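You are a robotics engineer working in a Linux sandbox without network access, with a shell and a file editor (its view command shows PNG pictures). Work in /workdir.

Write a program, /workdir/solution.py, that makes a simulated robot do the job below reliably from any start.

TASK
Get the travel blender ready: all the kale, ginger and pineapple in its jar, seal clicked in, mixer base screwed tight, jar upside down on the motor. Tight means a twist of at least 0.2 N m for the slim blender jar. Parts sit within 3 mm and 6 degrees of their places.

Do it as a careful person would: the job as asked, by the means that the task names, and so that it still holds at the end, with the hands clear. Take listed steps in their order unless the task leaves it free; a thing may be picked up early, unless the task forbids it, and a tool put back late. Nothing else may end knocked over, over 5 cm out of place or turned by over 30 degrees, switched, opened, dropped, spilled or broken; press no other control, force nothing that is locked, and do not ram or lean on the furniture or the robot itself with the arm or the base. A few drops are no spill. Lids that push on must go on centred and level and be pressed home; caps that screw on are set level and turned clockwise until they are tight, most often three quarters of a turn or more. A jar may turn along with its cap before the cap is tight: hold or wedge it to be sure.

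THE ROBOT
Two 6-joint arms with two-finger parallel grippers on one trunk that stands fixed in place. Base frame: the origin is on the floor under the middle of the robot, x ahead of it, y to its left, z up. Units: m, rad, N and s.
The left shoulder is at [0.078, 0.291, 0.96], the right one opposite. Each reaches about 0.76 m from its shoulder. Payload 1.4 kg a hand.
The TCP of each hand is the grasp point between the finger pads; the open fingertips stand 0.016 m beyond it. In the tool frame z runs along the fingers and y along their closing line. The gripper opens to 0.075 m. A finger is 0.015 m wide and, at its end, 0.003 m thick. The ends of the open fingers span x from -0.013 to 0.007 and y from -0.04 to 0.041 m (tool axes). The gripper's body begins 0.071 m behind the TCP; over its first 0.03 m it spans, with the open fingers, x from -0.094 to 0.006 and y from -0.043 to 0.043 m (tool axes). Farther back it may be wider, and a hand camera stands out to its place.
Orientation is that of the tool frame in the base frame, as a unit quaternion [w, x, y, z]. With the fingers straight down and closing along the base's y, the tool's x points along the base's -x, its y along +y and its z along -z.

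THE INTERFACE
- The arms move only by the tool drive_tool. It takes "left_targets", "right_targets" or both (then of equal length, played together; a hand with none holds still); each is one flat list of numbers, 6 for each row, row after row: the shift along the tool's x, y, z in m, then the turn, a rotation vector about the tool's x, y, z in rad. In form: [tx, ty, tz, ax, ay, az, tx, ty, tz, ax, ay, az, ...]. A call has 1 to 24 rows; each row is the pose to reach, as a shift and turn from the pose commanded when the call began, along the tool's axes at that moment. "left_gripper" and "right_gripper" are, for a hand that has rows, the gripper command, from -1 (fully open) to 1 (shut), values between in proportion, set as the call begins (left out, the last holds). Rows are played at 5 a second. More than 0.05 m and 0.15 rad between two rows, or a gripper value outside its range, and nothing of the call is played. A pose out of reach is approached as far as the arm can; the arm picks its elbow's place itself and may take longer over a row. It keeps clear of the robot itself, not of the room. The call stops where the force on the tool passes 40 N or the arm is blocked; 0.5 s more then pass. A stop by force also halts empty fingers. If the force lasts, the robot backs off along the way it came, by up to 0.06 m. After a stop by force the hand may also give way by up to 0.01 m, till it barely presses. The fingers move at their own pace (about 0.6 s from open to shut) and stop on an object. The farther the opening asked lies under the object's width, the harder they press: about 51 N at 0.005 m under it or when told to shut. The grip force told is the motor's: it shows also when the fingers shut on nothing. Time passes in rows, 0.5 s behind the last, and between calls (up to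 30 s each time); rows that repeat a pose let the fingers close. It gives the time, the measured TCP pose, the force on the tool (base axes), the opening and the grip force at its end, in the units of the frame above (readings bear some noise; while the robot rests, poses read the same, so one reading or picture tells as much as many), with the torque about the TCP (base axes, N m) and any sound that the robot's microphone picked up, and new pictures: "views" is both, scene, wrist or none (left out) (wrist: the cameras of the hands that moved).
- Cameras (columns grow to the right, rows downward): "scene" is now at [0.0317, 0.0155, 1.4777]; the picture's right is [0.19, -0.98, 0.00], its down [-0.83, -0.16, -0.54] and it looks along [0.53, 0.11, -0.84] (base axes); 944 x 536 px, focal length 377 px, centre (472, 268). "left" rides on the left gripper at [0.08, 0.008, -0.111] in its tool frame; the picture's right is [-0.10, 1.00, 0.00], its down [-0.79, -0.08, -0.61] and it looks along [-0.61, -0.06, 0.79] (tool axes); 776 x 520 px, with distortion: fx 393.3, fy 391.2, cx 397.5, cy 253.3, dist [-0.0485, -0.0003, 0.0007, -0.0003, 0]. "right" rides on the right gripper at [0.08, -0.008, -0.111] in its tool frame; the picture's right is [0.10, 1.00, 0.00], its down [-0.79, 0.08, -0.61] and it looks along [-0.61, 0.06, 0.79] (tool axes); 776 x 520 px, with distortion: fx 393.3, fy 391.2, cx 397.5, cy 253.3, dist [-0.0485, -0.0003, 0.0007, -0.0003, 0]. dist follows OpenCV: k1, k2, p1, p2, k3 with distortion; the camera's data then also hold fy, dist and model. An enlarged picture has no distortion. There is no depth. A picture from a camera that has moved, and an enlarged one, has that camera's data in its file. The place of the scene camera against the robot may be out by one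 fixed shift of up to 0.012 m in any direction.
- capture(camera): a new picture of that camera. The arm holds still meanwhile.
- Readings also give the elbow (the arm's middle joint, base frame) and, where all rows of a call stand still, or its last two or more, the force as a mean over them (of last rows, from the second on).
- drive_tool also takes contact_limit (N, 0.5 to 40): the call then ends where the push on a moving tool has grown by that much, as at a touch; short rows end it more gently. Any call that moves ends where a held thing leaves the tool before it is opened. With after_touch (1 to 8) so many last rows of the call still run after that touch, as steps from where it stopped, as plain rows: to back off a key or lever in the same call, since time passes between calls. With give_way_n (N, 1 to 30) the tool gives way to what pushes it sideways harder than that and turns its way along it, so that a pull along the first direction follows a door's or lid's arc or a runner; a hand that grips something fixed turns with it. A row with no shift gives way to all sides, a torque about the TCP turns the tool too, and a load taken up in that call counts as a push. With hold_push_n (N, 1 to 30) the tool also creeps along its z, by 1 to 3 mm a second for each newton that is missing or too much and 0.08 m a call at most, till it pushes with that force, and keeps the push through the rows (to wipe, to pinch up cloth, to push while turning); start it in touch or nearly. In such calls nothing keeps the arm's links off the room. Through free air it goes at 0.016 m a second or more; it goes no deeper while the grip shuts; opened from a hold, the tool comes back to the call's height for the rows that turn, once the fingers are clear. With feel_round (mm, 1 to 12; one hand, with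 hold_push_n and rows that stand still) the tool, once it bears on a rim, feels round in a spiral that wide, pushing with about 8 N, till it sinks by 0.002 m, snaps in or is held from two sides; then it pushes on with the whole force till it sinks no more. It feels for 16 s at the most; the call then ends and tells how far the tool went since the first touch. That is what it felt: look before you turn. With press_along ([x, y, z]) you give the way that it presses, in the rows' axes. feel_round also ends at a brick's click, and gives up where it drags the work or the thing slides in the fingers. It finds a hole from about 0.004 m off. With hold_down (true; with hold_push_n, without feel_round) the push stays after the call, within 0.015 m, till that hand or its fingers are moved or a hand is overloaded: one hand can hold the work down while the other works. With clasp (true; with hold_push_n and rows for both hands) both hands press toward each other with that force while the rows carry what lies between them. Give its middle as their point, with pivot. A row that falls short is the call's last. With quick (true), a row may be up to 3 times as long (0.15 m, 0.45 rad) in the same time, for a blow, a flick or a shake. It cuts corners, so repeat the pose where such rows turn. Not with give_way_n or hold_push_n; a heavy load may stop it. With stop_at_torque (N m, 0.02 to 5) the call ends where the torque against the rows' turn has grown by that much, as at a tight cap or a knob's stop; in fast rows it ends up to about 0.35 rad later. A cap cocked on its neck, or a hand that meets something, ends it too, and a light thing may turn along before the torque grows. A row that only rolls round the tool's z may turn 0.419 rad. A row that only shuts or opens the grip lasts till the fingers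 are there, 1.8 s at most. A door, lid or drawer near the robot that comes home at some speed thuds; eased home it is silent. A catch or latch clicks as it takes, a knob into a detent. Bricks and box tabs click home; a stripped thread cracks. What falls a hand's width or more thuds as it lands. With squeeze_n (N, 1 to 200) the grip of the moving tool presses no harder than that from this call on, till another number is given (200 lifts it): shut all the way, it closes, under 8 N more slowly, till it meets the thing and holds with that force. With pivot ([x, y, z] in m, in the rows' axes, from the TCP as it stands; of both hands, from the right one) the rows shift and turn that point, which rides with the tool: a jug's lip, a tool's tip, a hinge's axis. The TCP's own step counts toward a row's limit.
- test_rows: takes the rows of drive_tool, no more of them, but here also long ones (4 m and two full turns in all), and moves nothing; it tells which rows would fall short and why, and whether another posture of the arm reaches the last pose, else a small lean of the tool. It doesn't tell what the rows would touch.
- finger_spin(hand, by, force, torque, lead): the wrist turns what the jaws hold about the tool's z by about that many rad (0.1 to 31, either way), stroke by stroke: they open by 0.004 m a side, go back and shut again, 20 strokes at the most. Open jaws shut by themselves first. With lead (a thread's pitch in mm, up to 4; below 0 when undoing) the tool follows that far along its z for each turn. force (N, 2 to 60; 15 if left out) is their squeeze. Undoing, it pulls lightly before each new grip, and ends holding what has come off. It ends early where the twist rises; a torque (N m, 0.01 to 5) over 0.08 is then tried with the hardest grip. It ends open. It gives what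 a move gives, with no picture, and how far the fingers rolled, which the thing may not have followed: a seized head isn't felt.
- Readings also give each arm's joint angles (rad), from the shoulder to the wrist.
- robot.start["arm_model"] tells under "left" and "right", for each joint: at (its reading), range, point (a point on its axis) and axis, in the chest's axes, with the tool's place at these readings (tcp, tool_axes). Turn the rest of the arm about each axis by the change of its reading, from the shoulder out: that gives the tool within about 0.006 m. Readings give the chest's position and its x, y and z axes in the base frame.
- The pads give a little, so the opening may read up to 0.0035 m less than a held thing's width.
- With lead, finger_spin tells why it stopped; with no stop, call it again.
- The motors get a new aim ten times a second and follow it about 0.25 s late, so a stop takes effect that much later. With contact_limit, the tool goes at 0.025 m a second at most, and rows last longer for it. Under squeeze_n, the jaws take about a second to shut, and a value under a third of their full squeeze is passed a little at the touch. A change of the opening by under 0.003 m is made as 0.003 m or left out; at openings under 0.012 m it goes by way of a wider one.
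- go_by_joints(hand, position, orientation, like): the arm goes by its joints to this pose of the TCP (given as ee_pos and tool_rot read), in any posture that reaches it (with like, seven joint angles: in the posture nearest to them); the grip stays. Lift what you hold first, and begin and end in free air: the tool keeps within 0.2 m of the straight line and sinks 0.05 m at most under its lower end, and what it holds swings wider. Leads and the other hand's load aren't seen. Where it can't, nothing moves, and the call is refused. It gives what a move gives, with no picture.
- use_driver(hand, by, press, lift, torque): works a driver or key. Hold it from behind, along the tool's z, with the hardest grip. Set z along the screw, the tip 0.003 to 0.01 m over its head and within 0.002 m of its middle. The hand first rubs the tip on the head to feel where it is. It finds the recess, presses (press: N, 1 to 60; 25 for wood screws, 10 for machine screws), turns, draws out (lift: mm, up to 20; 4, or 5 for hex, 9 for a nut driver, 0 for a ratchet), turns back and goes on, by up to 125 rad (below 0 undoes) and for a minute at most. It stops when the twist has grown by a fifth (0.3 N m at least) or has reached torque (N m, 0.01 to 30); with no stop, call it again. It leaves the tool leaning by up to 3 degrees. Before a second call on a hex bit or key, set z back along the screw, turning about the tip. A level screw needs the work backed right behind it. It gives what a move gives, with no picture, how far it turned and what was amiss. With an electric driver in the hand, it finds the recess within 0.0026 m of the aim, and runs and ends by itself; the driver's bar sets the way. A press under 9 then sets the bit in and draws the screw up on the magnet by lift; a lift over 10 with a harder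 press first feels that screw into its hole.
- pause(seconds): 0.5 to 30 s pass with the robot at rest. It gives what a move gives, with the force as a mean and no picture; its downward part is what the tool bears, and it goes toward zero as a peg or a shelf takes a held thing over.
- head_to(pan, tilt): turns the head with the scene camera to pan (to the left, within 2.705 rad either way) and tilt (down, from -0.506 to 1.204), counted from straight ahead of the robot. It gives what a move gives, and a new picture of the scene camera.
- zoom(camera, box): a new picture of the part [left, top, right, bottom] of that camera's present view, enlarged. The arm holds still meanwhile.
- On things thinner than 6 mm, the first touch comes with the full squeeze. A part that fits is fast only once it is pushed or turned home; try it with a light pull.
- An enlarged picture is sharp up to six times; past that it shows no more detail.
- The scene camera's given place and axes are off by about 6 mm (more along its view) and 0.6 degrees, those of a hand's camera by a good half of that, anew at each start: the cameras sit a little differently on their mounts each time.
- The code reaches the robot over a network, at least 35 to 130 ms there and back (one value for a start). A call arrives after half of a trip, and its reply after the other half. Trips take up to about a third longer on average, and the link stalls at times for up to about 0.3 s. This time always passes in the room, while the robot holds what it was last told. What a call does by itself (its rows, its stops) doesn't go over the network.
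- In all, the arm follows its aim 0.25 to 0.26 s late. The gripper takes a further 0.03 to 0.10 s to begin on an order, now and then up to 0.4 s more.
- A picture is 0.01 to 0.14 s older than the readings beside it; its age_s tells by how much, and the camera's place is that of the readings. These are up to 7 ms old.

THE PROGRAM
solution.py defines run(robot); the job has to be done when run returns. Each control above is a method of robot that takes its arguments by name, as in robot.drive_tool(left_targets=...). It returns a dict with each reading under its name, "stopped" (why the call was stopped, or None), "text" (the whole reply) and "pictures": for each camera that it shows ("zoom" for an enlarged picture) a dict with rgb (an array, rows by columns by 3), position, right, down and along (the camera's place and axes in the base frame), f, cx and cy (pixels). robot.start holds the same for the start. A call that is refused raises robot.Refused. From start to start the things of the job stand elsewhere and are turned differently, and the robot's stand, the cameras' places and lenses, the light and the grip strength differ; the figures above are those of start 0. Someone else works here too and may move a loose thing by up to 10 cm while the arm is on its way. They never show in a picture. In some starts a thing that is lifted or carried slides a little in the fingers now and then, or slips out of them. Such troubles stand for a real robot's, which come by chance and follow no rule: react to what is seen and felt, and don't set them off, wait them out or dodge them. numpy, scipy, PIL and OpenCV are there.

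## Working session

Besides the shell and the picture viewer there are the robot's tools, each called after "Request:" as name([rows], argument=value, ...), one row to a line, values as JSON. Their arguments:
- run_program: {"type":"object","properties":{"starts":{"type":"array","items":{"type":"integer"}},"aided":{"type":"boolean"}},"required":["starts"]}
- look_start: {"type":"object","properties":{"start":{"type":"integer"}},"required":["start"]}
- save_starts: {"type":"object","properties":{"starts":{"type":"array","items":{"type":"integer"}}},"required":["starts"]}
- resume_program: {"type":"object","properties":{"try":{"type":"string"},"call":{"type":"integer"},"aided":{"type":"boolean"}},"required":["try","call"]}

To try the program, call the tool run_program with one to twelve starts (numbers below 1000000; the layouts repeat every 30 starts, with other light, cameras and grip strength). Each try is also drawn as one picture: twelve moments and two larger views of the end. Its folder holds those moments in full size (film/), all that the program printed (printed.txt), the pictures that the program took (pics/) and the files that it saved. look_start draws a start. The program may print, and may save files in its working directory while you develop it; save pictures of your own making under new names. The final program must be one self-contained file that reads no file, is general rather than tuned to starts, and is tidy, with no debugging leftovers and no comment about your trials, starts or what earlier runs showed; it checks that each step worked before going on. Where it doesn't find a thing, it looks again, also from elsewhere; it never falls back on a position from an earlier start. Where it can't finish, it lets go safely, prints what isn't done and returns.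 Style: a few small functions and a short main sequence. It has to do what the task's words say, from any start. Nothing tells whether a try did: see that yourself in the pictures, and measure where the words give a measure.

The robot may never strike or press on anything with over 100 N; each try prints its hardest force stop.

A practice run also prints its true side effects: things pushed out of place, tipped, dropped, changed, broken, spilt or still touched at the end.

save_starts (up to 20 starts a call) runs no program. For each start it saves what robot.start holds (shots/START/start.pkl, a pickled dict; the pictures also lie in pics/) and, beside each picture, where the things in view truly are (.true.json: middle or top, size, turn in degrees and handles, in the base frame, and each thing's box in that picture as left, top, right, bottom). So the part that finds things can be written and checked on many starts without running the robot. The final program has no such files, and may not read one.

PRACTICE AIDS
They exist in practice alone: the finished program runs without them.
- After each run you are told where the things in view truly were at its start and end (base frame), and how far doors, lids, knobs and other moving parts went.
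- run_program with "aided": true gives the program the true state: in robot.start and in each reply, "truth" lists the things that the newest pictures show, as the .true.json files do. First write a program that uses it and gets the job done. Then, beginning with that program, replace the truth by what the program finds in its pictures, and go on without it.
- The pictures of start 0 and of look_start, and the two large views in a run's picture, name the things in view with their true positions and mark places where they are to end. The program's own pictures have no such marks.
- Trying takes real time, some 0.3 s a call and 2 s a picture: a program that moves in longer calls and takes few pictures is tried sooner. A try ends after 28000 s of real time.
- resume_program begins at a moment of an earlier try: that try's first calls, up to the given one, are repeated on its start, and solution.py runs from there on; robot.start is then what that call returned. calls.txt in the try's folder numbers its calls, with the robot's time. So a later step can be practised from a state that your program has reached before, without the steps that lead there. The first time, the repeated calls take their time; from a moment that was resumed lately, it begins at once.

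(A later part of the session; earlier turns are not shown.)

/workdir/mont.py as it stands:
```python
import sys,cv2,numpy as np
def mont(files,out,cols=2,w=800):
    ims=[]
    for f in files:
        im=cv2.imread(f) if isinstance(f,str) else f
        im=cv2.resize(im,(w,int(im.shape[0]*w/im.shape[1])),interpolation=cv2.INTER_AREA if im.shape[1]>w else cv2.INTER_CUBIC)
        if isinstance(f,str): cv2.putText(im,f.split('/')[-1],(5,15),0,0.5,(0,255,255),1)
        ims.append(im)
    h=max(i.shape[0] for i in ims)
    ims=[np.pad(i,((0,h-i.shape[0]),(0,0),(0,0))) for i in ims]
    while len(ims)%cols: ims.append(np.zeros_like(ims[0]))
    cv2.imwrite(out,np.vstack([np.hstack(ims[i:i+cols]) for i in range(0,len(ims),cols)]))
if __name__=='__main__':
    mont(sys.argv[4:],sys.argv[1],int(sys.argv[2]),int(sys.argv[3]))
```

```bash
cd /workdir; ls; ls dev; cat dev/p1_geometry.py; cat dev/build.sh
```

```text
dev
food.txt
mont.py
pics
pnp0.py
runs
shots
solution.py
start0
tab.py
tab.txt
__pycache__
basic.py
build.sh
dense.py
kin.py
lib.py
p1_geometry.py
t_design.py
t_kin.py
t_model.py
t_ortho.py
truepose.py
"""Gets the travel blender ready: food in the jar, seal clicked in, base screwed on, jar on the motor.

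The head camera maps the grain of the table. Every picture of a hand camera is matched to that map,
which calibrates both arms and all three cameras; the things are then measured by their outlines.
"""
import cv2
import numpy as np
from scipy.spatial.transform import Rotation

# ---------------------------------------------------------------- geometry and the arms' kinematics

UP = np.array([0.0, 0.0, 1.0])
SIDE = {"left": 1.0, "right": -1.0}
OTHER = {"left": "right", "right": "left"}
UPPER_ARM, FOREARM, FOREARM_BEND, WRIST_LINK = 0.264, 0.2522, 0.2402, 0.0739
WRIST_IN_TOOL = np.array([-0.0441, 0.0, -0.1663])
LOW = np.array([-2.583, -1.536, 0.035, -1.536, 0.035, -2.059])
HIGH = np.array([3.019, 2.059, 3.054, 1.536, 3.107, 2.059])
PARK = np.array([0.0, -0.9, 2.0, 0.2, np.pi / 2, 0.0])
FULL_OPENING = 0.075


class Failed(Exception):
    """A step did not work."""


def norm(v):
    return np.linalg.norm(v, axis=-1)


def unit(v):
    return v / norm(v)[..., None]


def vector(x, y, z):
    return np.stack(np.broadcast_arrays(x, y, z), -1).astype(float)


def rot(v):
    v = np.array(v, float)
    return Rotation.from_rotvec(v.reshape(-1, 3)).as_matrix().reshape(v.shape[:-1] + (3, 3))


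def rotvec(R):
    return Rotation.from_matrix(R.reshape(-1, 3, 3).copy()).as_rotvec().reshape(R.shape[:-2] + (3,))


def pose(R=np.eye(3), p=(0, 0, 0)):
    T = np.zeros(np.broadcast_shapes(R.shape[:-2], np.shape(p)[:-1]) + (4, 4))
    T[..., :3, :3], T[..., :3, 3], T[..., 3, 3] = R, p, 1
    return T


def shift(x=0.0, y=0.0, z=0.0):
    return pose(p=vector(x, y, z))


def twist(x, about=np.zeros(3)):
    """The pose that turns by x[:3] about a point and shifts by x[3:]."""
    R = rot(x[..., :3])
    return pose(R, about - R @ about + x[..., 3:])


def apply(T, points):
    return np.asarray(points) @ np.swapaxes(T[..., :3, :3], -1, -2) + (T[:3, 3] if T.ndim == 2 else T[..., None, :3, 3])


inv = np.linalg.inv


def aim(heading, slant, roll=0.0):
    """Tool axes with the fingers `slant` from straight down toward `heading`, rolled about themselves."""
    return rot(vector(0, 0, heading)) @ rot(vector(0, np.pi - slant, 0)) @ rot(vector(0, 0, roll))


def between(A, B, count):
    """`count` evenly spaced poses on the straight way from A to B, ending with B."""
    t = np.linspace(0, 1, count + 1)[1:, None]
    return pose(rot(t * rotvec(B[:3, :3] @ A[:3, :3].T)) @ A[:3, :3], A[:3, 3] + t * (B[:3, 3] - A[:3, 3]))


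def chain(hand, q):
    """The poses of the upper arm, the forearm, the wrist link and the tool at the joint angles q."""
    s, q = SIDE[hand], np.moveaxis(q, -1, 0)
    upper = pose(rot(vector(0, 0, -s * q[0])), [0.06, 0.3 * s, 0.96]) @ pose(rot(vector(0, q[1], 0)), [0.02, 0, 0])
    fore = upper @ pose(rot(vector(0, q[2] - FOREARM_BEND, 0)), [0, 0, UPPER_ARM])
    wrist = fore @ pose(rot(vector(0, q[3] + FOREARM_BEND, 0)), [0, 0, FOREARM])
    swing = rot(vector(s * (np.pi / 2 - q[4]), 0, 0)) @ rot(vector(0, 0, -s * q[5]))
    return upper, fore, wrist, wrist @ pose(swing, [0, 0, WRIST_LINK]) @ pose(p=-WRIST_IN_TOOL)


def joints(hand, T):
    """The joint angles for tool poses, and the elbow's margin to full stretch (below 0: out of reach)."""
    s = SIDE[hand]
    wrist = T[..., :3, 3] + T[..., :3, :3] @ WRIST_IN_TOOL - [0.06, 0.3 * s, 0.96]
    heading = np.arctan2(wrist[..., 1], wrist[..., 0])
    R = rot(vector(0, 0, -heading)) @ T[..., :3, :3]
    pitch = (np.arctan2(R[..., 0, 2], R[..., 2, 2]) + 1) % (2 * np.pi) - 1
    swing = np.arcsin(np.clip(R[..., 1, 2], -1, 1))
    roll = np.arctan2(R[..., 1, 0], R[..., 1, 1])
    x = norm(wrist[..., :2]) - 0.02 - WRIST_LINK * np.sin(pitch)
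    z = wrist[..., 2] - WRIST_LINK * np.cos(pitch)
    cosine = (x * x + z * z - UPPER_ARM ** 2 - FOREARM ** 2) / (2 * UPPER_ARM * FOREARM)
    bend = np.arccos(np.clip(cosine, -1, 1))
    lift = np.arctan2(x, z) - np.arctan2(FOREARM * np.sin(bend), UPPER_ARM + FOREARM * np.cos(bend))
    elbow = bend + FOREARM_BEND
    return np.stack([-s * heading, lift, elbow, pitch - lift - elbow, np.pi / 2 + s * swing, -s * roll], -1), 2 * (0.985 - cosine)

#!/bin/bash
cd /workdir/dev
for f in p[0-9]_*.py; do cat $f; echo; done | sed -e :a -e '/^\n*$/{$d;N;ba' -e '}' > lib.py
```

```bash
cd /workdir; cat dev/basic.py; cat dev/dense.py; cat solution.py
```

```text
from kin import *
import pickle
np.set_printoptions(precision=4,suppress=True,linewidth=200)
class Bot:
    def __init__(s,robot):
        s.robot=robot; s.r=dict(robot.start); s.log=[]
    def take(s,r):
        s.r.update(r); return r
    def T(s,h):
        w,x,y,z=s.r[h+'_tool_rot']
        return chain(h,s.q(h))[1]
    def q(s,h): return np.delete(np.array(s.r[h+'_joint angles']),2)
    def rows(s,h,Ts,**k):
        T0=np.linalg.inv(s.T(h)); out=[]
        for T in Ts:
            D=T0@T; out+=list(D[:3,3])+list(rotvec(D[:3,:3]))
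        return s.take(s.robot.drive_tool(**{h+'_targets':[float(v) for v in out]},**k))
    def gojoint(s,h,T,**k):
        q1,m=joints(h,T); assert m>0,(m,q1)
        while True:
            q0=s.q(h); n=1
            while True:
                Ts=[chain(h,q0+(q1-q0)*i/n)[1] for i in range(n+1)]
                if all(np.linalg.norm(a[:3,3]-b[:3,3])<0.04 and np.linalg.norm(rotvec(a[:3,:3].T@b[:3,:3]))<0.13 for a,b in zip(Ts,Ts[1:])): break
                n+=1
            r=s.rows(h,Ts[1:25],**k)
            if n<=24 or r['stopped']: return r
    def err(s,h,T):
        M=s.T(h); return (M[:3,3]-T[:3,3])*1000, np.degrees(rotvec(M[:3,:3]@T[:3,:3].T))
from truepose import *
import json,time
STEP=0.0015
X,Y=np.meshgrid(np.arange(0.15,0.9,STEP),np.arange(-0.35,0.5,STEP),indexing='ij'); G=np.stack([X,Y,0*X+0.74],-1)
def woodmask(rgb):
    hsv=cv2.cvtColor(cv2.GaussianBlur(rgb,(0,0),1.2),cv2.COLOR_RGB2HSV); h,s,v=[hsv[...,i] for i in range(3)]
    return ((h>9)&(h<21)&(s>60)&(s<180)&(v>45)).astype(np.uint8)
def band(o,m,s1,s2):
    B=lambda a,s:cv2.GaussianBlur(a,(0,0),s)
    m=m.astype(np.float32)
    d=B(o*m,s1)/(B(m,s1)+1e-4)-B(o*m,s2)/(B(m,s2)+1e-4)
    return np.tanh(d/0.03)*m
def orth(c,T,hide=None):
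    uv=proj(c,T,G).astype(np.float32)
    if 'g' not in c:
        c['g']=np.log(c['rgb'].astype(np.float32).mean(-1)+4); c['m']=cv2.erode(woodmask(c['rgb']),np.ones((5,5)))
    ok=apply(np.linalg.inv(T),G); ok=(ok[...,2]>0.6*np.linalg.norm(ok,axis=-1))
    m=cv2.remap(c['m'],uv[...,0],uv[...,1],cv2.INTER_NEAREST)*ok
    C=T[:3,3]
    for (x,y,z,r) in OBJ:
        for t in np.linspace(0,1,8):
            zz=0.74+t*(z-0.74); k=(C[2]-0.74)/(C[2]-zz)
            cv2.circle(m,(int((C[1]+(y-C[1])*k+0.35)/STEP),int((C[0]+(x-C[0])*k-0.15)/STEP)),int(r*k/STEP)+2,0,-1)
    return cv2.remap(c['g'],uv[...,0],uv[...,1],cv2.INTER_LINEAR),m
def align(c,T,ref,scales=((3,9),(3,9),(2,6),(2,6),(1.2,4),(1.2,4),(1.2,4),(1,4),(1,4),(1,4))):
    for s1,s2 in scales:
        o,m=orth(c,T); m=m*ref[1]
        a=band(o,m,s1,s2); b=band(ref[0],m,s1,s2)
        B=lambda x:cv2.GaussianBlur(x,(0,0),10)
        ea,eb=B(a*a)+1e-3,B(b*b)+1e-3
        ncc=B(a*b)/np.sqrt(ea*eb); a=a/np.sqrt(ea); b=b/np.sqrt(eb)
        gx,gy=np.gradient((a+b)/2,STEP)
        w=np.clip(ncc+0.2,0,1)**2*cv2.erode(m,np.ones((3,3)))/(1+(a-b)**2)
        I=w>0.01; d=G[I]-T[:3,3]; g=np.stack([gx[I],gy[I],-(gx[I]*d[:,0]+gy[I]*d[:,1])/d[:,2]],-1)
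        J=np.c_[np.cross(d,g),g]; H=(J*w[I][:,None]).T@J; 
        x=1.5*np.linalg.solve(H+np.diag([1e3]*3+[1e4]*3),(J*w[I][:,None]).T@(a-b)[I])
        T=pose(rot(x[:3])@T[:3,:3],T[:3,3]+x[3:])
    return T,ncc[m>0].mean(),m.sum(),np.sqrt(np.diag(np.linalg.inv(H)))*4,a,b
if __name__=='__main__':
    run='../runs/007_start0'
    data=pickle.load(open(run+'/data.pkl','rb')); res=pickle.load(open(run+'/poses.pkl','rb'))
    things={}
    for h,r in data:
        for t in r['truth']: things[(t['name'],tuple(t['centre']))]=t
    OBJ=[(*t['centre'][:2],t['foot_top_z'][1],t['size'][0]*(0.55 if t['size'][0]>0.058 else 0.9)) for t in things.values() if t['name'].split()[0] in('kale','pineapple','seal','travel','slim') or 'mixer' in t['name'] or 'nub' in t['name']]
    c=json.load(open(run+'/pics/003_scene.json')); c['rgb']=cv2.imread(run+'/pics/003_scene.png')[...,::-1].copy()
    T=ortho(campose(c)); T[:3,:3]=rot(np.radians([.5,0,-.8]))@T[:3,:3]; T[:3,3]+=[-.0008,.0023,-.011]
    o,m=orth(c,T); U=(X-Y)/2**.5; V=(X+Y)/2**.5
    m=m*(V>0.2)*~((abs(U-(0.339-0.219)/2**.5)<0.125)&(abs(V-(0.339+0.219)/2**.5)<0.085))*(U<0.62)
    ref=(o,m.astype(np.uint8)); out=[]
    for i,((h,r),(_,q,T0,T1,n)) in enumerate(zip(data,res)):
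        t=time.time(); T,score,n,sd,a,b=align(r['pictures'][h],T1,ref)
        T2=align(r['pictures'][h],T,ref,((1,4),)*4); T,score,n,sd,a,b=T2
        tcp=np.array(r[h+'_ee_pos']); D=T@np.linalg.inv(T0); 
        print(h,'%.2f'%score,n,'rot',np.degrees(rotvec(D[:3,:3])),'tcp',(apply(D,tcp)-tcp)*1000,'sd',np.degrees(sd[:3])*10,sd[3:]*1000,np.degrees(q),'%.1f'%(time.time()-t))
        out.append((h,q,T0,T,score,n,sd))
        if i==9: cv2.imwrite('../pics/a.png',np.clip(np.hstack([a,b])*50+128,0,255))
    pickle.dump(out,open(run+'/dense.pkl','wb'))
import sys; sys.path.insert(0,'/workdir/dev')
from basic import *
from truepose import *
PARK=np.array([0,-0.9,2.0,0.2,np.pi/2,0])
def run(robot):
    b=Bot(robot); out={}
    def zoom(cam,P,r,name):
        c=robot.capture(camera=cam)['pictures'][cam]; T=ortho(campose(c)); u,v=proj(c,T,np.array(P)); s=c['f']*r/apply(np.linalg.inv(T),P)[2]
        H,W=c['rgb'].shape[:2]
        z=robot.zoom(camera=cam,box=[int(max(0,u-1.5*s)),int(max(0,v-s)),int(min(W,u+1.5*s)),int(min(H,v+s))])['pictures']['zoom']
        out[name]=(c,z,dict(b.r,pictures=0))
    b.gojoint('left',chain('left',PARK)[1])
    b.gojoint('right',chain('right',PARK)[1])
    robot.head_to(pan=0,tilt=1.0)
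    zoom('scene',[0.503,-0.086,0.758],0.09,'sbase')
    zoom('scene',[0.714,-0.105,0.758],0.1,'sring')
    zoom('scene',[0.678,0.04,0.817],0.11,'sjar')
    zoom('scene',[0.548,0.138,0.79],0.1,'smotor')
    b.gojoint('right',pose(aim(0.45,0.5),[0.48,-0.1,0.95]))
    b.gojoint('right',pose(aim(0.45,0.5),[0.52,-0.075,0.83])); zoom('right',[0.503,-0.086,0.765],0.05,'base1')
    b.gojoint('right',pose(aim(0.45,0.1),[0.47,-0.10,0.82])); zoom('right',[0.503,-0.086,0.765],0.05,'base2')
    b.gojoint('right',pose(aim(0.3,0.9),[0.6,-0.14,0.88]))
    b.gojoint('right',pose(aim(0.3,0.9),[0.69,-0.11,0.82])); zoom('right',[0.714,-0.105,0.757],0.06,'ring')
    b.gojoint('right',pose(aim(0.3,0.9),[0.55,-0.1,0.98]))
    b.gojoint('right',pose(aim(0.5,0.9),[0.62,0.01,0.95])); zoom('right',[0.678,0.04,0.88],0.06,'jar')
    b.gojoint('right',pose(aim(0.7,0.75),[0.51,0.10,0.93])); zoom('right',[0.548,0.138,0.82],0.07,'motor')
    b.gojoint('right',pose(aim(0.3,0.3),[0.35,-0.2,1.0]))
    # the gripper, seen by the head
    for i,(R,g) in enumerate([(aim(np.pi/2,1.5,0),-1),(aim(np.pi/2,1.2,-1.2),-1),(aim(np.pi/2,1.5,0),1)]):
        T=pose(R,[0.36,0.05,1.1]); print(joints('right',T))
        b.gojoint('right',T,right_gripper=g); b.rows('right',[T]*4)
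        zoom('scene',apply(T,[0,0,-0.08]),0.13,'grip%d'%i)
    pickle.dump(out,open('close.pkl','wb'))
```

```bash
cd /workdir; cat tab.txt | head -80; ls runs; ls shots/0 shots/0/pics
```

```text
START 0 [0.2919, 0.1628, 0.9929] [0.3134, -0.1146, 0.993] [0.195, 1.0] [-0.0001, -0.0002, 0.9598]
    ginger nub [0.382, 0.032, 0.751] [0.024, 0.022, 0.023] -90.0 0 [0.74, 0.763] 
    ginger shot pack [0.244, 0.477, 0.758] [0.125, 0.054, 0.036] 43.0 0 [0.74, 0.776] 
    kale wad [0.294, 0.064, 0.752] [0.023, 0.023, 0.023] 127.0 0 [0.74, 0.763] 
    kale wad [0.346, -0.004, 0.752] [0.023, 0.023, 0.023] 98.0 0 [0.74, 0.763] 
    kale wad [0.469, 0.066, 0.752] [0.023, 0.023, 0.023] 38.0 0 [0.74, 0.763] 
    pineapple cube [0.374, 0.366, 0.752] [0.023, 0.023, 0.023] 120.0 0 [0.74, 0.763] 
    pineapple cube [0.412, -0.046, 0.752] [0.023, 0.023, 0.023] 93.0 0 [0.74, 0.763] 
    pineapple cube [0.477, 0.26, 0.752] [0.023, 0.023, 0.023] 31.0 0 [0.74, 0.763] 
    seal ring [0.714, -0.105, 0.757] [0.054, 0.052, 0.004] -28.0 0 [0.755, 0.759] 
    slim blender jar [0.678, 0.04, 0.817] [0.06, 0.06, 0.155] 115.0 180 [0.74, 0.895] 
    small chopping board [0.339, 0.219, 0.746] [0.23, 0.15, 0.012] -45.0 0 [0.74, 0.752] 
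    small mixer base [0.503, -0.086, 0.758] [0.06, 0.06, 0.036] 124.0 0 [0.74, 0.776] 
    travel blender motor [0.548, 0.138, 0.791] [0.096, 0.096, 0.102] -45.0 0 [0.74, 0.842] 
START 1 [0.3075, 0.1292, 0.9929] [0.3068, -0.1298, 0.9934] [0.253, 1.03] [0.0, -0.0001, 0.9601]
    ginger nub [0.464, 0.261, 0.751] [0.024, 0.022, 0.023] -83.0 0 [0.74, 0.763] 
    ginger shot pack [0.244, 0.477, 0.758] [0.125, 0.054, 0.036] 43.0 0 [0.74, 0.776] 
    kale wad [0.357, 0.022, 0.752] [0.023, 0.023, 0.023] 75.0 0 [0.74, 0.763] 
    kale wad [0.422, 0.088, 0.752] [0.023, 0.023, 0.023] 57.0 0 [0.74, 0.763] 
    kale wad [0.441, 0.314, 0.752] [0.023, 0.023, 0.023] 129.0 0 [0.74, 0.763] 
    leaflet [0.629, 0.382, 0.873] [0.42, 0.193, 0.265] -47.0 0 [0.74, 1.005] 
    pineapple cube [0.281, 0.048, 0.752] [0.023, 0.023, 0.023] -73.0 0 [0.74, 0.763] 
    pineapple cube [0.462, 0.0, 0.752] [0.023, 0.023, 0.023] -144.0 0 [0.74, 0.763] 
    pineapple cube [0.535, 0.245, 0.752] [0.023, 0.023, 0.023] 115.0 0 [0.74, 0.763] 
    seal ring [0.735, -0.055, 0.757] [0.054, 0.052, 0.004] -45.0 0 [0.755, 0.759] 
    slim blender jar [0.609, 0.024, 0.817] [0.06, 0.06, 0.155] 110.0 180 [0.74, 0.895] 
    small chopping board [0.339, 0.219, 0.746] [0.23, 0.15, 0.012] -45.0 0 [0.74, 0.752] 
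    small mixer base [0.476, -0.107, 0.758] [0.06, 0.06, 0.036] -106.0 0 [0.74, 0.776] 
    travel blender motor [0.548, 0.138, 0.791] [0.096, 0.096, 0.102] -45.0 0 [0.74, 0.842] 
START 2 [0.29, 0.1665, 0.9929] [0.2616, -0.08, 0.9927] [0.663, 0.953] [-0.0002, -0.0, 0.9599]
    drying rest [0.532, -0.086, 0.747] [0.08, 0.072, 0.015] -38.0 0 [0.74, 0.755] 
    ginger nub [0.555, -0.002, 0.751] [0.024, 0.022, 0.023] 91.0 0 [0.74, 0.763] 
    ginger shot pack [0.209, 0.513, 0.758] [0.125, 0.054, 0.036] 43.0 0 [0.74, 0.776] 
    kale wad [0.264, 0.431, 0.752] [0.023, 0.023, 0.023] -174.0 0 [0.74, 0.763] 
    kale wad [0.272, 0.086, 0.752] [0.023, 0.023, 0.023] 51.0 0 [0.74, 0.763] 
    kale wad [0.376, 0.338, 0.752] [0.023, 0.023, 0.023] -30.0 0 [0.74, 0.763] 
    pineapple cube [0.395, -0.006, 0.752] [0.023, 0.023, 0.023] 71.0 0 [0.74, 0.763] 
    pineapple cube [0.462, 0.303, 0.752] [0.023, 0.023, 0.023] -144.0 0 [0.74, 0.763] 
    pineapple cube [0.634, 0.114, 0.752] [0.023, 0.023, 0.023] 177.0 0 [0.74, 0.763] 
    seal ring [0.532, -0.086, 0.757] [0.054, 0.052, 0.004] -38.0 0 [0.755, 0.759] 
    slim blender jar [0.597, 0.055, 0.817] [0.06, 0.06, 0.155] 122.0 180 [0.74, 0.895] 
    small chopping board [0.304, 0.255, 0.746] [0.23, 0.15, 0.012] -45.0 0 [0.74, 0.752] 
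    small mixer base [0.399, 0.115, 0.758] [0.06, 0.06, 0.036] 58.0 0 [0.74, 0.776] 
    travel blender motor [0.513, 0.173, 0.791] [0.096, 0.096, 0.102] -45.0 0 [0.74, 0.842] 
START 3 [0.2631, 0.342, 0.9929] [0.3121, -0.3619, 0.9916] [0.522, 1.089] [0.0001, -0.0, 0.96]
    ginger nub [0.488, 0.359, 0.751] [0.024, 0.022, 0.023] 168.0 0 [0.74, 0.763] 
    ginger shot pack [0.244, 0.548, 0.758] [0.125, 0.054, 0.036] 43.0 0 [0.74, 0.776] 
    green mailer [-0.024, 0.57, 0.741] [0.176, 0.105, 0.003] -45.0 0 [0.74, 0.743] 
    green mailer back wall [0.03, 0.624, 0.741] None None None None {'moves': 'turns', 'axis': [0.71, -0.71, 0.0], 'pivot': [0.013, 0.607, 0.741], 'now': -0.0, 'shut_open': [90.0, 0.0]}
    green mailer right outer wall [0.056, 0.49, 0.741] None None None None {'moves': 'turns', 'axis': [-0.71, -0.71, 0.0], 'pivot': [0.038, 0.507, 0.741], 'now': 0.0, 'shut_open': [90.0, 0.0]}
    kale wad [0.281, 0.443, 0.752] [0.023, 0.023, 0.023] 167.0 0 [0.74, 0.763] 
    kale wad [0.311, 0.144, 0.752] [0.023, 0.023, 0.023] 3.0 0 [0.74, 0.763] 
    kale wad [0.383, 0.103, 0.752] [0.023, 0.023, 0.023] -86.0 0 [0.74, 0.763] 
    pineapple cube [0.274, 0.294, 0.764] [0.023, 0.023, 0.023] -68.0 0 [0.752, 0.775] 
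    pineapple cube [0.424, 0.384, 0.752] [0.023, 0.023, 0.023] 151.0 0 [0.74, 0.763] 
    pineapple cube [0.427, 0.054, 0.752] [0.023, 0.023, 0.023] 9.0 0 [0.74, 0.763] 
    seal ring [0.679, -0.023, 0.757] [0.054, 0.052, 0.004] -45.0 0 [0.755, 0.759] 
    slim blender jar [0.577, 0.061, 0.817] [0.06, 0.06, 0.155] 148.0 180 [0.74, 0.895] 
    small chopping board [0.341, 0.274, 0.746] [0.23, 0.15, 0.012] -47.0 0 [0.74, 0.752] 
    small mixer base [0.49, 0.01, 0.758] [0.06, 0.06, 0.036] 35.0 0 [0.74, 0.776] 
    travel blender motor [0.548, 0.209, 0.791] [0.096, 0.096, 0.102] -45.0 0 [0.74, 0.842] 
START 4 [0.3353, 0.2095, 0.9928] [0.3092, -0.1265, 0.9931] [0.304, 1.047] [0.0, 0.0, 0.96]
    ginger nub [0.691, -0.066, 0.751] [0.024, 0.022, 0.023] 128.0 0 [0.74, 0.763] 
    ginger shot pack [0.244, 0.407, 0.758] [0.125, 0.054, 0.036] 43.0 0 [0.74, 0.776] 
    kale wad [0.287, 0.036, 0.752] [0.023, 0.023, 0.023] -34.0 0 [0.74, 0.763] 
    kale wad [0.378, 0.266, 0.752] [0.023, 0.023, 0.023] -25.0 0 [0.74, 0.763] 
    kale wad [0.474, -0.011, 0.752] [0.023, 0.023, 0.023] -35.0 0 [0.74, 0.763] 
    leaflet [0.725, 0.201, 0.873] [0.42, 0.193, 0.265] -46.0 0 [0.74, 1.005] 
    pineapple cube [0.327, 0.325, 0.752] [0.023, 0.023, 0.023] -35.0 0 [0.74, 0.763] 
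    pineapple cube [0.364, -0.053, 0.752] [0.023, 0.023, 0.023] -117.0 0 [0.74, 0.763] 
    pineapple cube [0.453, 0.228, 0.752] [0.023, 0.023, 0.023] 82.0 0 [0.74, 0.763] 
    seal ring [0.728, -0.184, 0.757] [0.054, 0.052, 0.004] -44.0 0 [0.755, 0.759] 
    slim blender jar [0.637, -0.017, 0.817] [0.06, 0.06, 0.155] 163.0 180 [0.74, 0.895] 
    small chopping board [0.339, 0.148, 0.746] [0.23, 0.15, 0.012] -45.0 0 [0.74, 0.752] 
    small mixer base [0.538, -0.158, 0.758] [0.06, 0.06, 0.036] 85.0 0 [0.74, 0.776] 
    travel blender motor [0.548, 0.067, 0.791] [0.096, 0.096, 0.102] -45.0 0 [0.74, 0.842] 
START 5 [0.2935, 0.1583, 0.9929] [0.2806, -0.4315, 0.9911] [0.571, 0.951] [-0.0001, -0.0, 0.9599]
    ginger nub [0.472, -0.05, 0.751] [0.024, 0.022, 0.023] -136.0 0 [0.74, 0.763] 
    ginger shot pack [0.244, 0.477, 0.758] [0.125, 0.054, 0.036] 43.0 0 [0.74, 0.776] 
    kale wad [0.291, 0.1, 0.752] [0.023, 0.023, 0.023] -99.0 0 [0.74, 0.763] 
002_start1
004_start22
005_start22
006_start0
007_start0
008_start30
008_start41
008_start43
008_start48
008_start52
008_start59
009_start0
010_start0
shots/0:
pics
start.pkl

shots/0/pics:
000_left.json
000_left.png
000_left.true.json
000_right.json
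000_right.png
000_right.true.json
000_scene.json
000_scene.png
000_scene.true.json
```

View /workdir/start0/pics/000_scene.png

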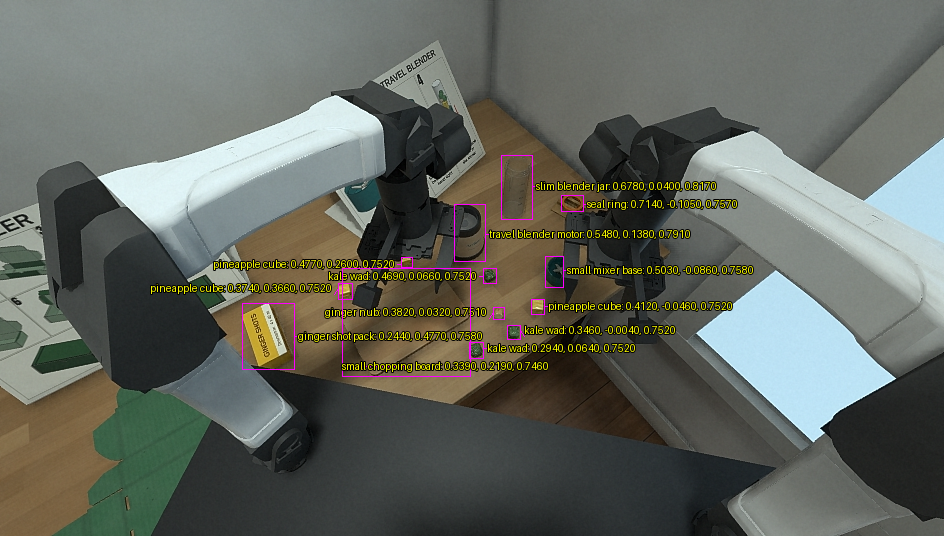

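```bash
cd /workdir; ls pics runs/010_start0 runs/010_start0/pics; cat dev/truepose.py; cat dev/t_model.py
```

```text
pics:
a.png
b.png
m0.png
m1.png
m2.png
m3.png
m4.png

runs/010_start0:
calls.txt
close.pkl
film
film.png
pics
printed.txt
solution.py

runs/010_start0/pics:
000_left.json
000_left.png
000_right.json
000_right.png
000_scene.json
000_scene.png
004_scene.json
004_scene.png
005_scene.json
005_scene.png
006_zoom.json
006_zoom.png
007_scene.json
007_scene.png
008_zoom.json
008_zoom.png
009_scene.json
009_scene.png
010_zoom.json
010_zoom.png
011_scene.json
011_scene.png
012_zoom.json
012_zoom.png
015_right.json
015_right.png
016_zoom.json
016_zoom.png
019_right.json
019_right.png
020_zoom.json
020_zoom.png
023_right.json
023_right.png
024_zoom.json
024_zoom.png
028_right.json
028_right.png
029_zoom.json
029_zoom.png
031_right.json
031_right.png
032_zoom.json
032_zoom.png
037_scene.json
037_scene.png
038_zoom.json
038_zoom.png
041_scene.json
041_scene.png
042_zoom.json
042_zoom.png
045_scene.json
045_scene.png
046_zoom.json
046_zoom.png
from kin import *
import pickle,cv2,sys
from scipy.optimize import least_squares
np.set_printoptions(precision=1,suppress=True,linewidth=200)
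def campose(c): return pose(np.array([c['right'],c['down'],c['along']]).T,c['position'])
def ortho(T):
    u,_,v=np.linalg.svd(T[:3,:3]); T=T.copy(); T[:3,:3]=u@v; return T
def proj(c,T,P):
    X=apply(np.linalg.inv(T),P); x=X[...,:2]/X[...,2:]
    if 'dist' in c:
        k1,k2,p1,p2,_=c['dist']; r2=(x**2).sum(-1,keepdims=True); a,b=x[...,:1],x[...,1:]
        x=x*(1+k1*r2+k2*r2**2)+np.concatenate([2*p1*a*b+p2*(r2+2*a*a),p1*(r2+2*b*b)+2*p2*a*b],-1)
    return x*[c['f'],c.get('fy',c['f'])]+[c['cx']-.5,c['cy']-.5]
def blobs(rgb):
    hsv=cv2.cvtColor(cv2.GaussianBlur(rgb,(0,0),0.8),cv2.COLOR_RGB2HSV); h,s,v=[hsv[...,i].astype(int) for i in range(3)]
    M={'kale':(h>28)&(h<70)&(s>60)&(v>15),'pine':(h>19)&(h<32)&(s>130)&(v>60),'smal':(h>75)&(h<100)&(s>90)&(v>12),'seal':(h<14)&(h>5)&(s>185)&(v>60)}
    out=[]
    for k,m in M.items():
        m=cv2.morphologyEx(m.astype(np.uint8),cv2.MORPH_CLOSE,np.ones((3,3)))
        for c in cv2.findContours(m,cv2.RETR_EXTERNAL,cv2.CHAIN_APPROX_NONE)[0]:
            c=cv2.convexHull(c); mo=cv2.moments(c)
            if mo['m00']>150: out.append((k,mo['m10']/mo['m00'],mo['m01']/mo['m00'],mo['m00']))
    return out
if __name__=='__main__':
    data=pickle.load(open(sys.argv[1]+'/data.pkl','rb'))
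    things={}
    for h,r in data:
        for t in r['truth']: things[(t['name'],tuple(t['centre']))]=t
    things=[t for t in things.values() if t['name'].split()[0] in('kale','pineapple','seal') or 'mixer' in t['name']]
    res=[]
    for h,r in data:
        c=r['pictures'][h]; T=ortho(campose(c)); B=blobs(c['rgb']); tcp=np.array(r[h+'_ee_pos'])
        P=np.array([t['centre'] for t in things]); 
        def TT(x): return pose(rot(x[:3]),tcp-rot(x[:3])@tcp+x[3:])@T
        x=np.zeros(6)
        for gate in (50,25,8,4):
            uv=proj(c,TT(x),P); pairs=[]
            for i,t in enumerate(things):
                cand=[(np.hypot(b[1]-uv[i,0],b[2]-uv[i,1]),b) for b in B if b[0]==t['name'][:4]]
                if cand and min(cand)[0]<gate: pairs.append((i,min(cand)[1][1:3]))
            I=[p[0] for p in pairs]; U=np.array([p[1] for p in pairs])
            if len(I)<3: break
            s=least_squares(lambda x:np.r_[(proj(c,TT(x),P[I])-U).ravel(),x[3:]/0.03],x,loss='soft_l1'); x=s.x
        q=np.delete(r[h+'_joint angles'],2); R=chain(h,q)[1][:3,:3]
        print(h,len(I),'world rot',np.degrees(x[:3]),'tool rot',np.degrees(R.T@x[:3]),'tcp',x[3:]*1000,'res %.1f'%np.median(abs(s.fun)),np.degrees(q))
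        res.append((h,q,T,TT(x),len(I)))
    pickle.dump(res,open(sys.argv[1]+'/poses.pkl','wb'))
from truepose import *
np.set_printoptions(precision=2)
D=pickle.load(open('../runs/007_start0/dense.pkl','rb'))
def grav(h,q):
    def U(q):
        P,T=chain(h,q); return 9.8*(1.2*(P[0,2]+P[1,2])/2+1.0*(P[1,2]+P[2,2])/2+0.45*(P[2,2]+P[3,2])/2+0.4*P[3,2]+0.7*apply(T,[-0.035,0,-0.09])[2])
    return -np.array([(U(q+e*1e-4)-U(q))/1e-4 for e in np.eye(6)])
for h in SIDE:
    d=[x for x in D if x[0]==h and x[4]>0.45]
    M=np.linalg.inv(chain(h,d[0][1])[1])@d[0][2]
    G=np.array([grav(h,x[1]) for x in d])
    if h=='left': print(G.round(2)[:8], M.round(4))
    for name,use in [('off',[0]),('off+mount',[0,1]),('+world',[0,1,2]),('+flex',[0,1,2,3]),('+play',[0,1,2,4]),('+both',[0,1,2,3,4]),('+gain',[0,1,2,5])]:
        def f(x):
            x=x.reshape(6,6)*np.isin(np.arange(6),use)[:,None]; out=[]
            for (_,q,T0,T,*_),g in zip(d,G):
                F=chain(h,q)[1]
                P=pose(rot(x[2,:3]),x[2,3:]+[.4,0,.74]-rot(x[2,:3])@[.4,0,.74])@chain(h,q+x[0]+x[3]*g+x[4]*np.tanh(g/0.05)+x[5]*(q-[.7,.2,1.6,1.1,1.57,0]))[1]@np.linalg.inv(F)@T0@pose(rot(x[1,:3]),x[1,3:])
                E=P@np.linalg.inv(T); out.append(np.r_[np.degrees(rotvec(E[:3,:3]))*5,(apply(E,F[:3,3])-F[:3,3])*1000])
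            return np.array(out)
        pr=np.array([[.05]*6,[.006]*3+[.003]*3,[.006]*3+[.005]*3,[.02]*6,[.01]*6,[.02]*6]).ravel()
        s=least_squares(lambda x:np.r_[f(x).ravel(),x/pr],np.zeros(36)); x=s.x.reshape(6,6); r=f(s.x)
        print(h,name,'rms deg',r[:,:3].std(0)/5,'mm',r[:,3:].std(0))
        print('    off',np.degrees(x[0]),'mount',np.degrees(x[1,:3]),x[1,3:]*1000,'world',np.degrees(x[2,:3]),x[2,3:]*1000)
        if len(use)>3: print('    flex',np.degrees(x[3]),'play',np.degrees(x[4]),'gain',x[5]*100)
```

```bash
cd /workdir; python3 mont.py pics/a.png 3 640 runs/010_start0/pics/{016,020,024,029,032,010}_zoom.png; python3 mont.py pics/b.png 3 640 runs/010_start0/pics/{015,019,023,028,031}_right.png runs/010_start0/pics/005_scene.png
```

```text
(no output)
```

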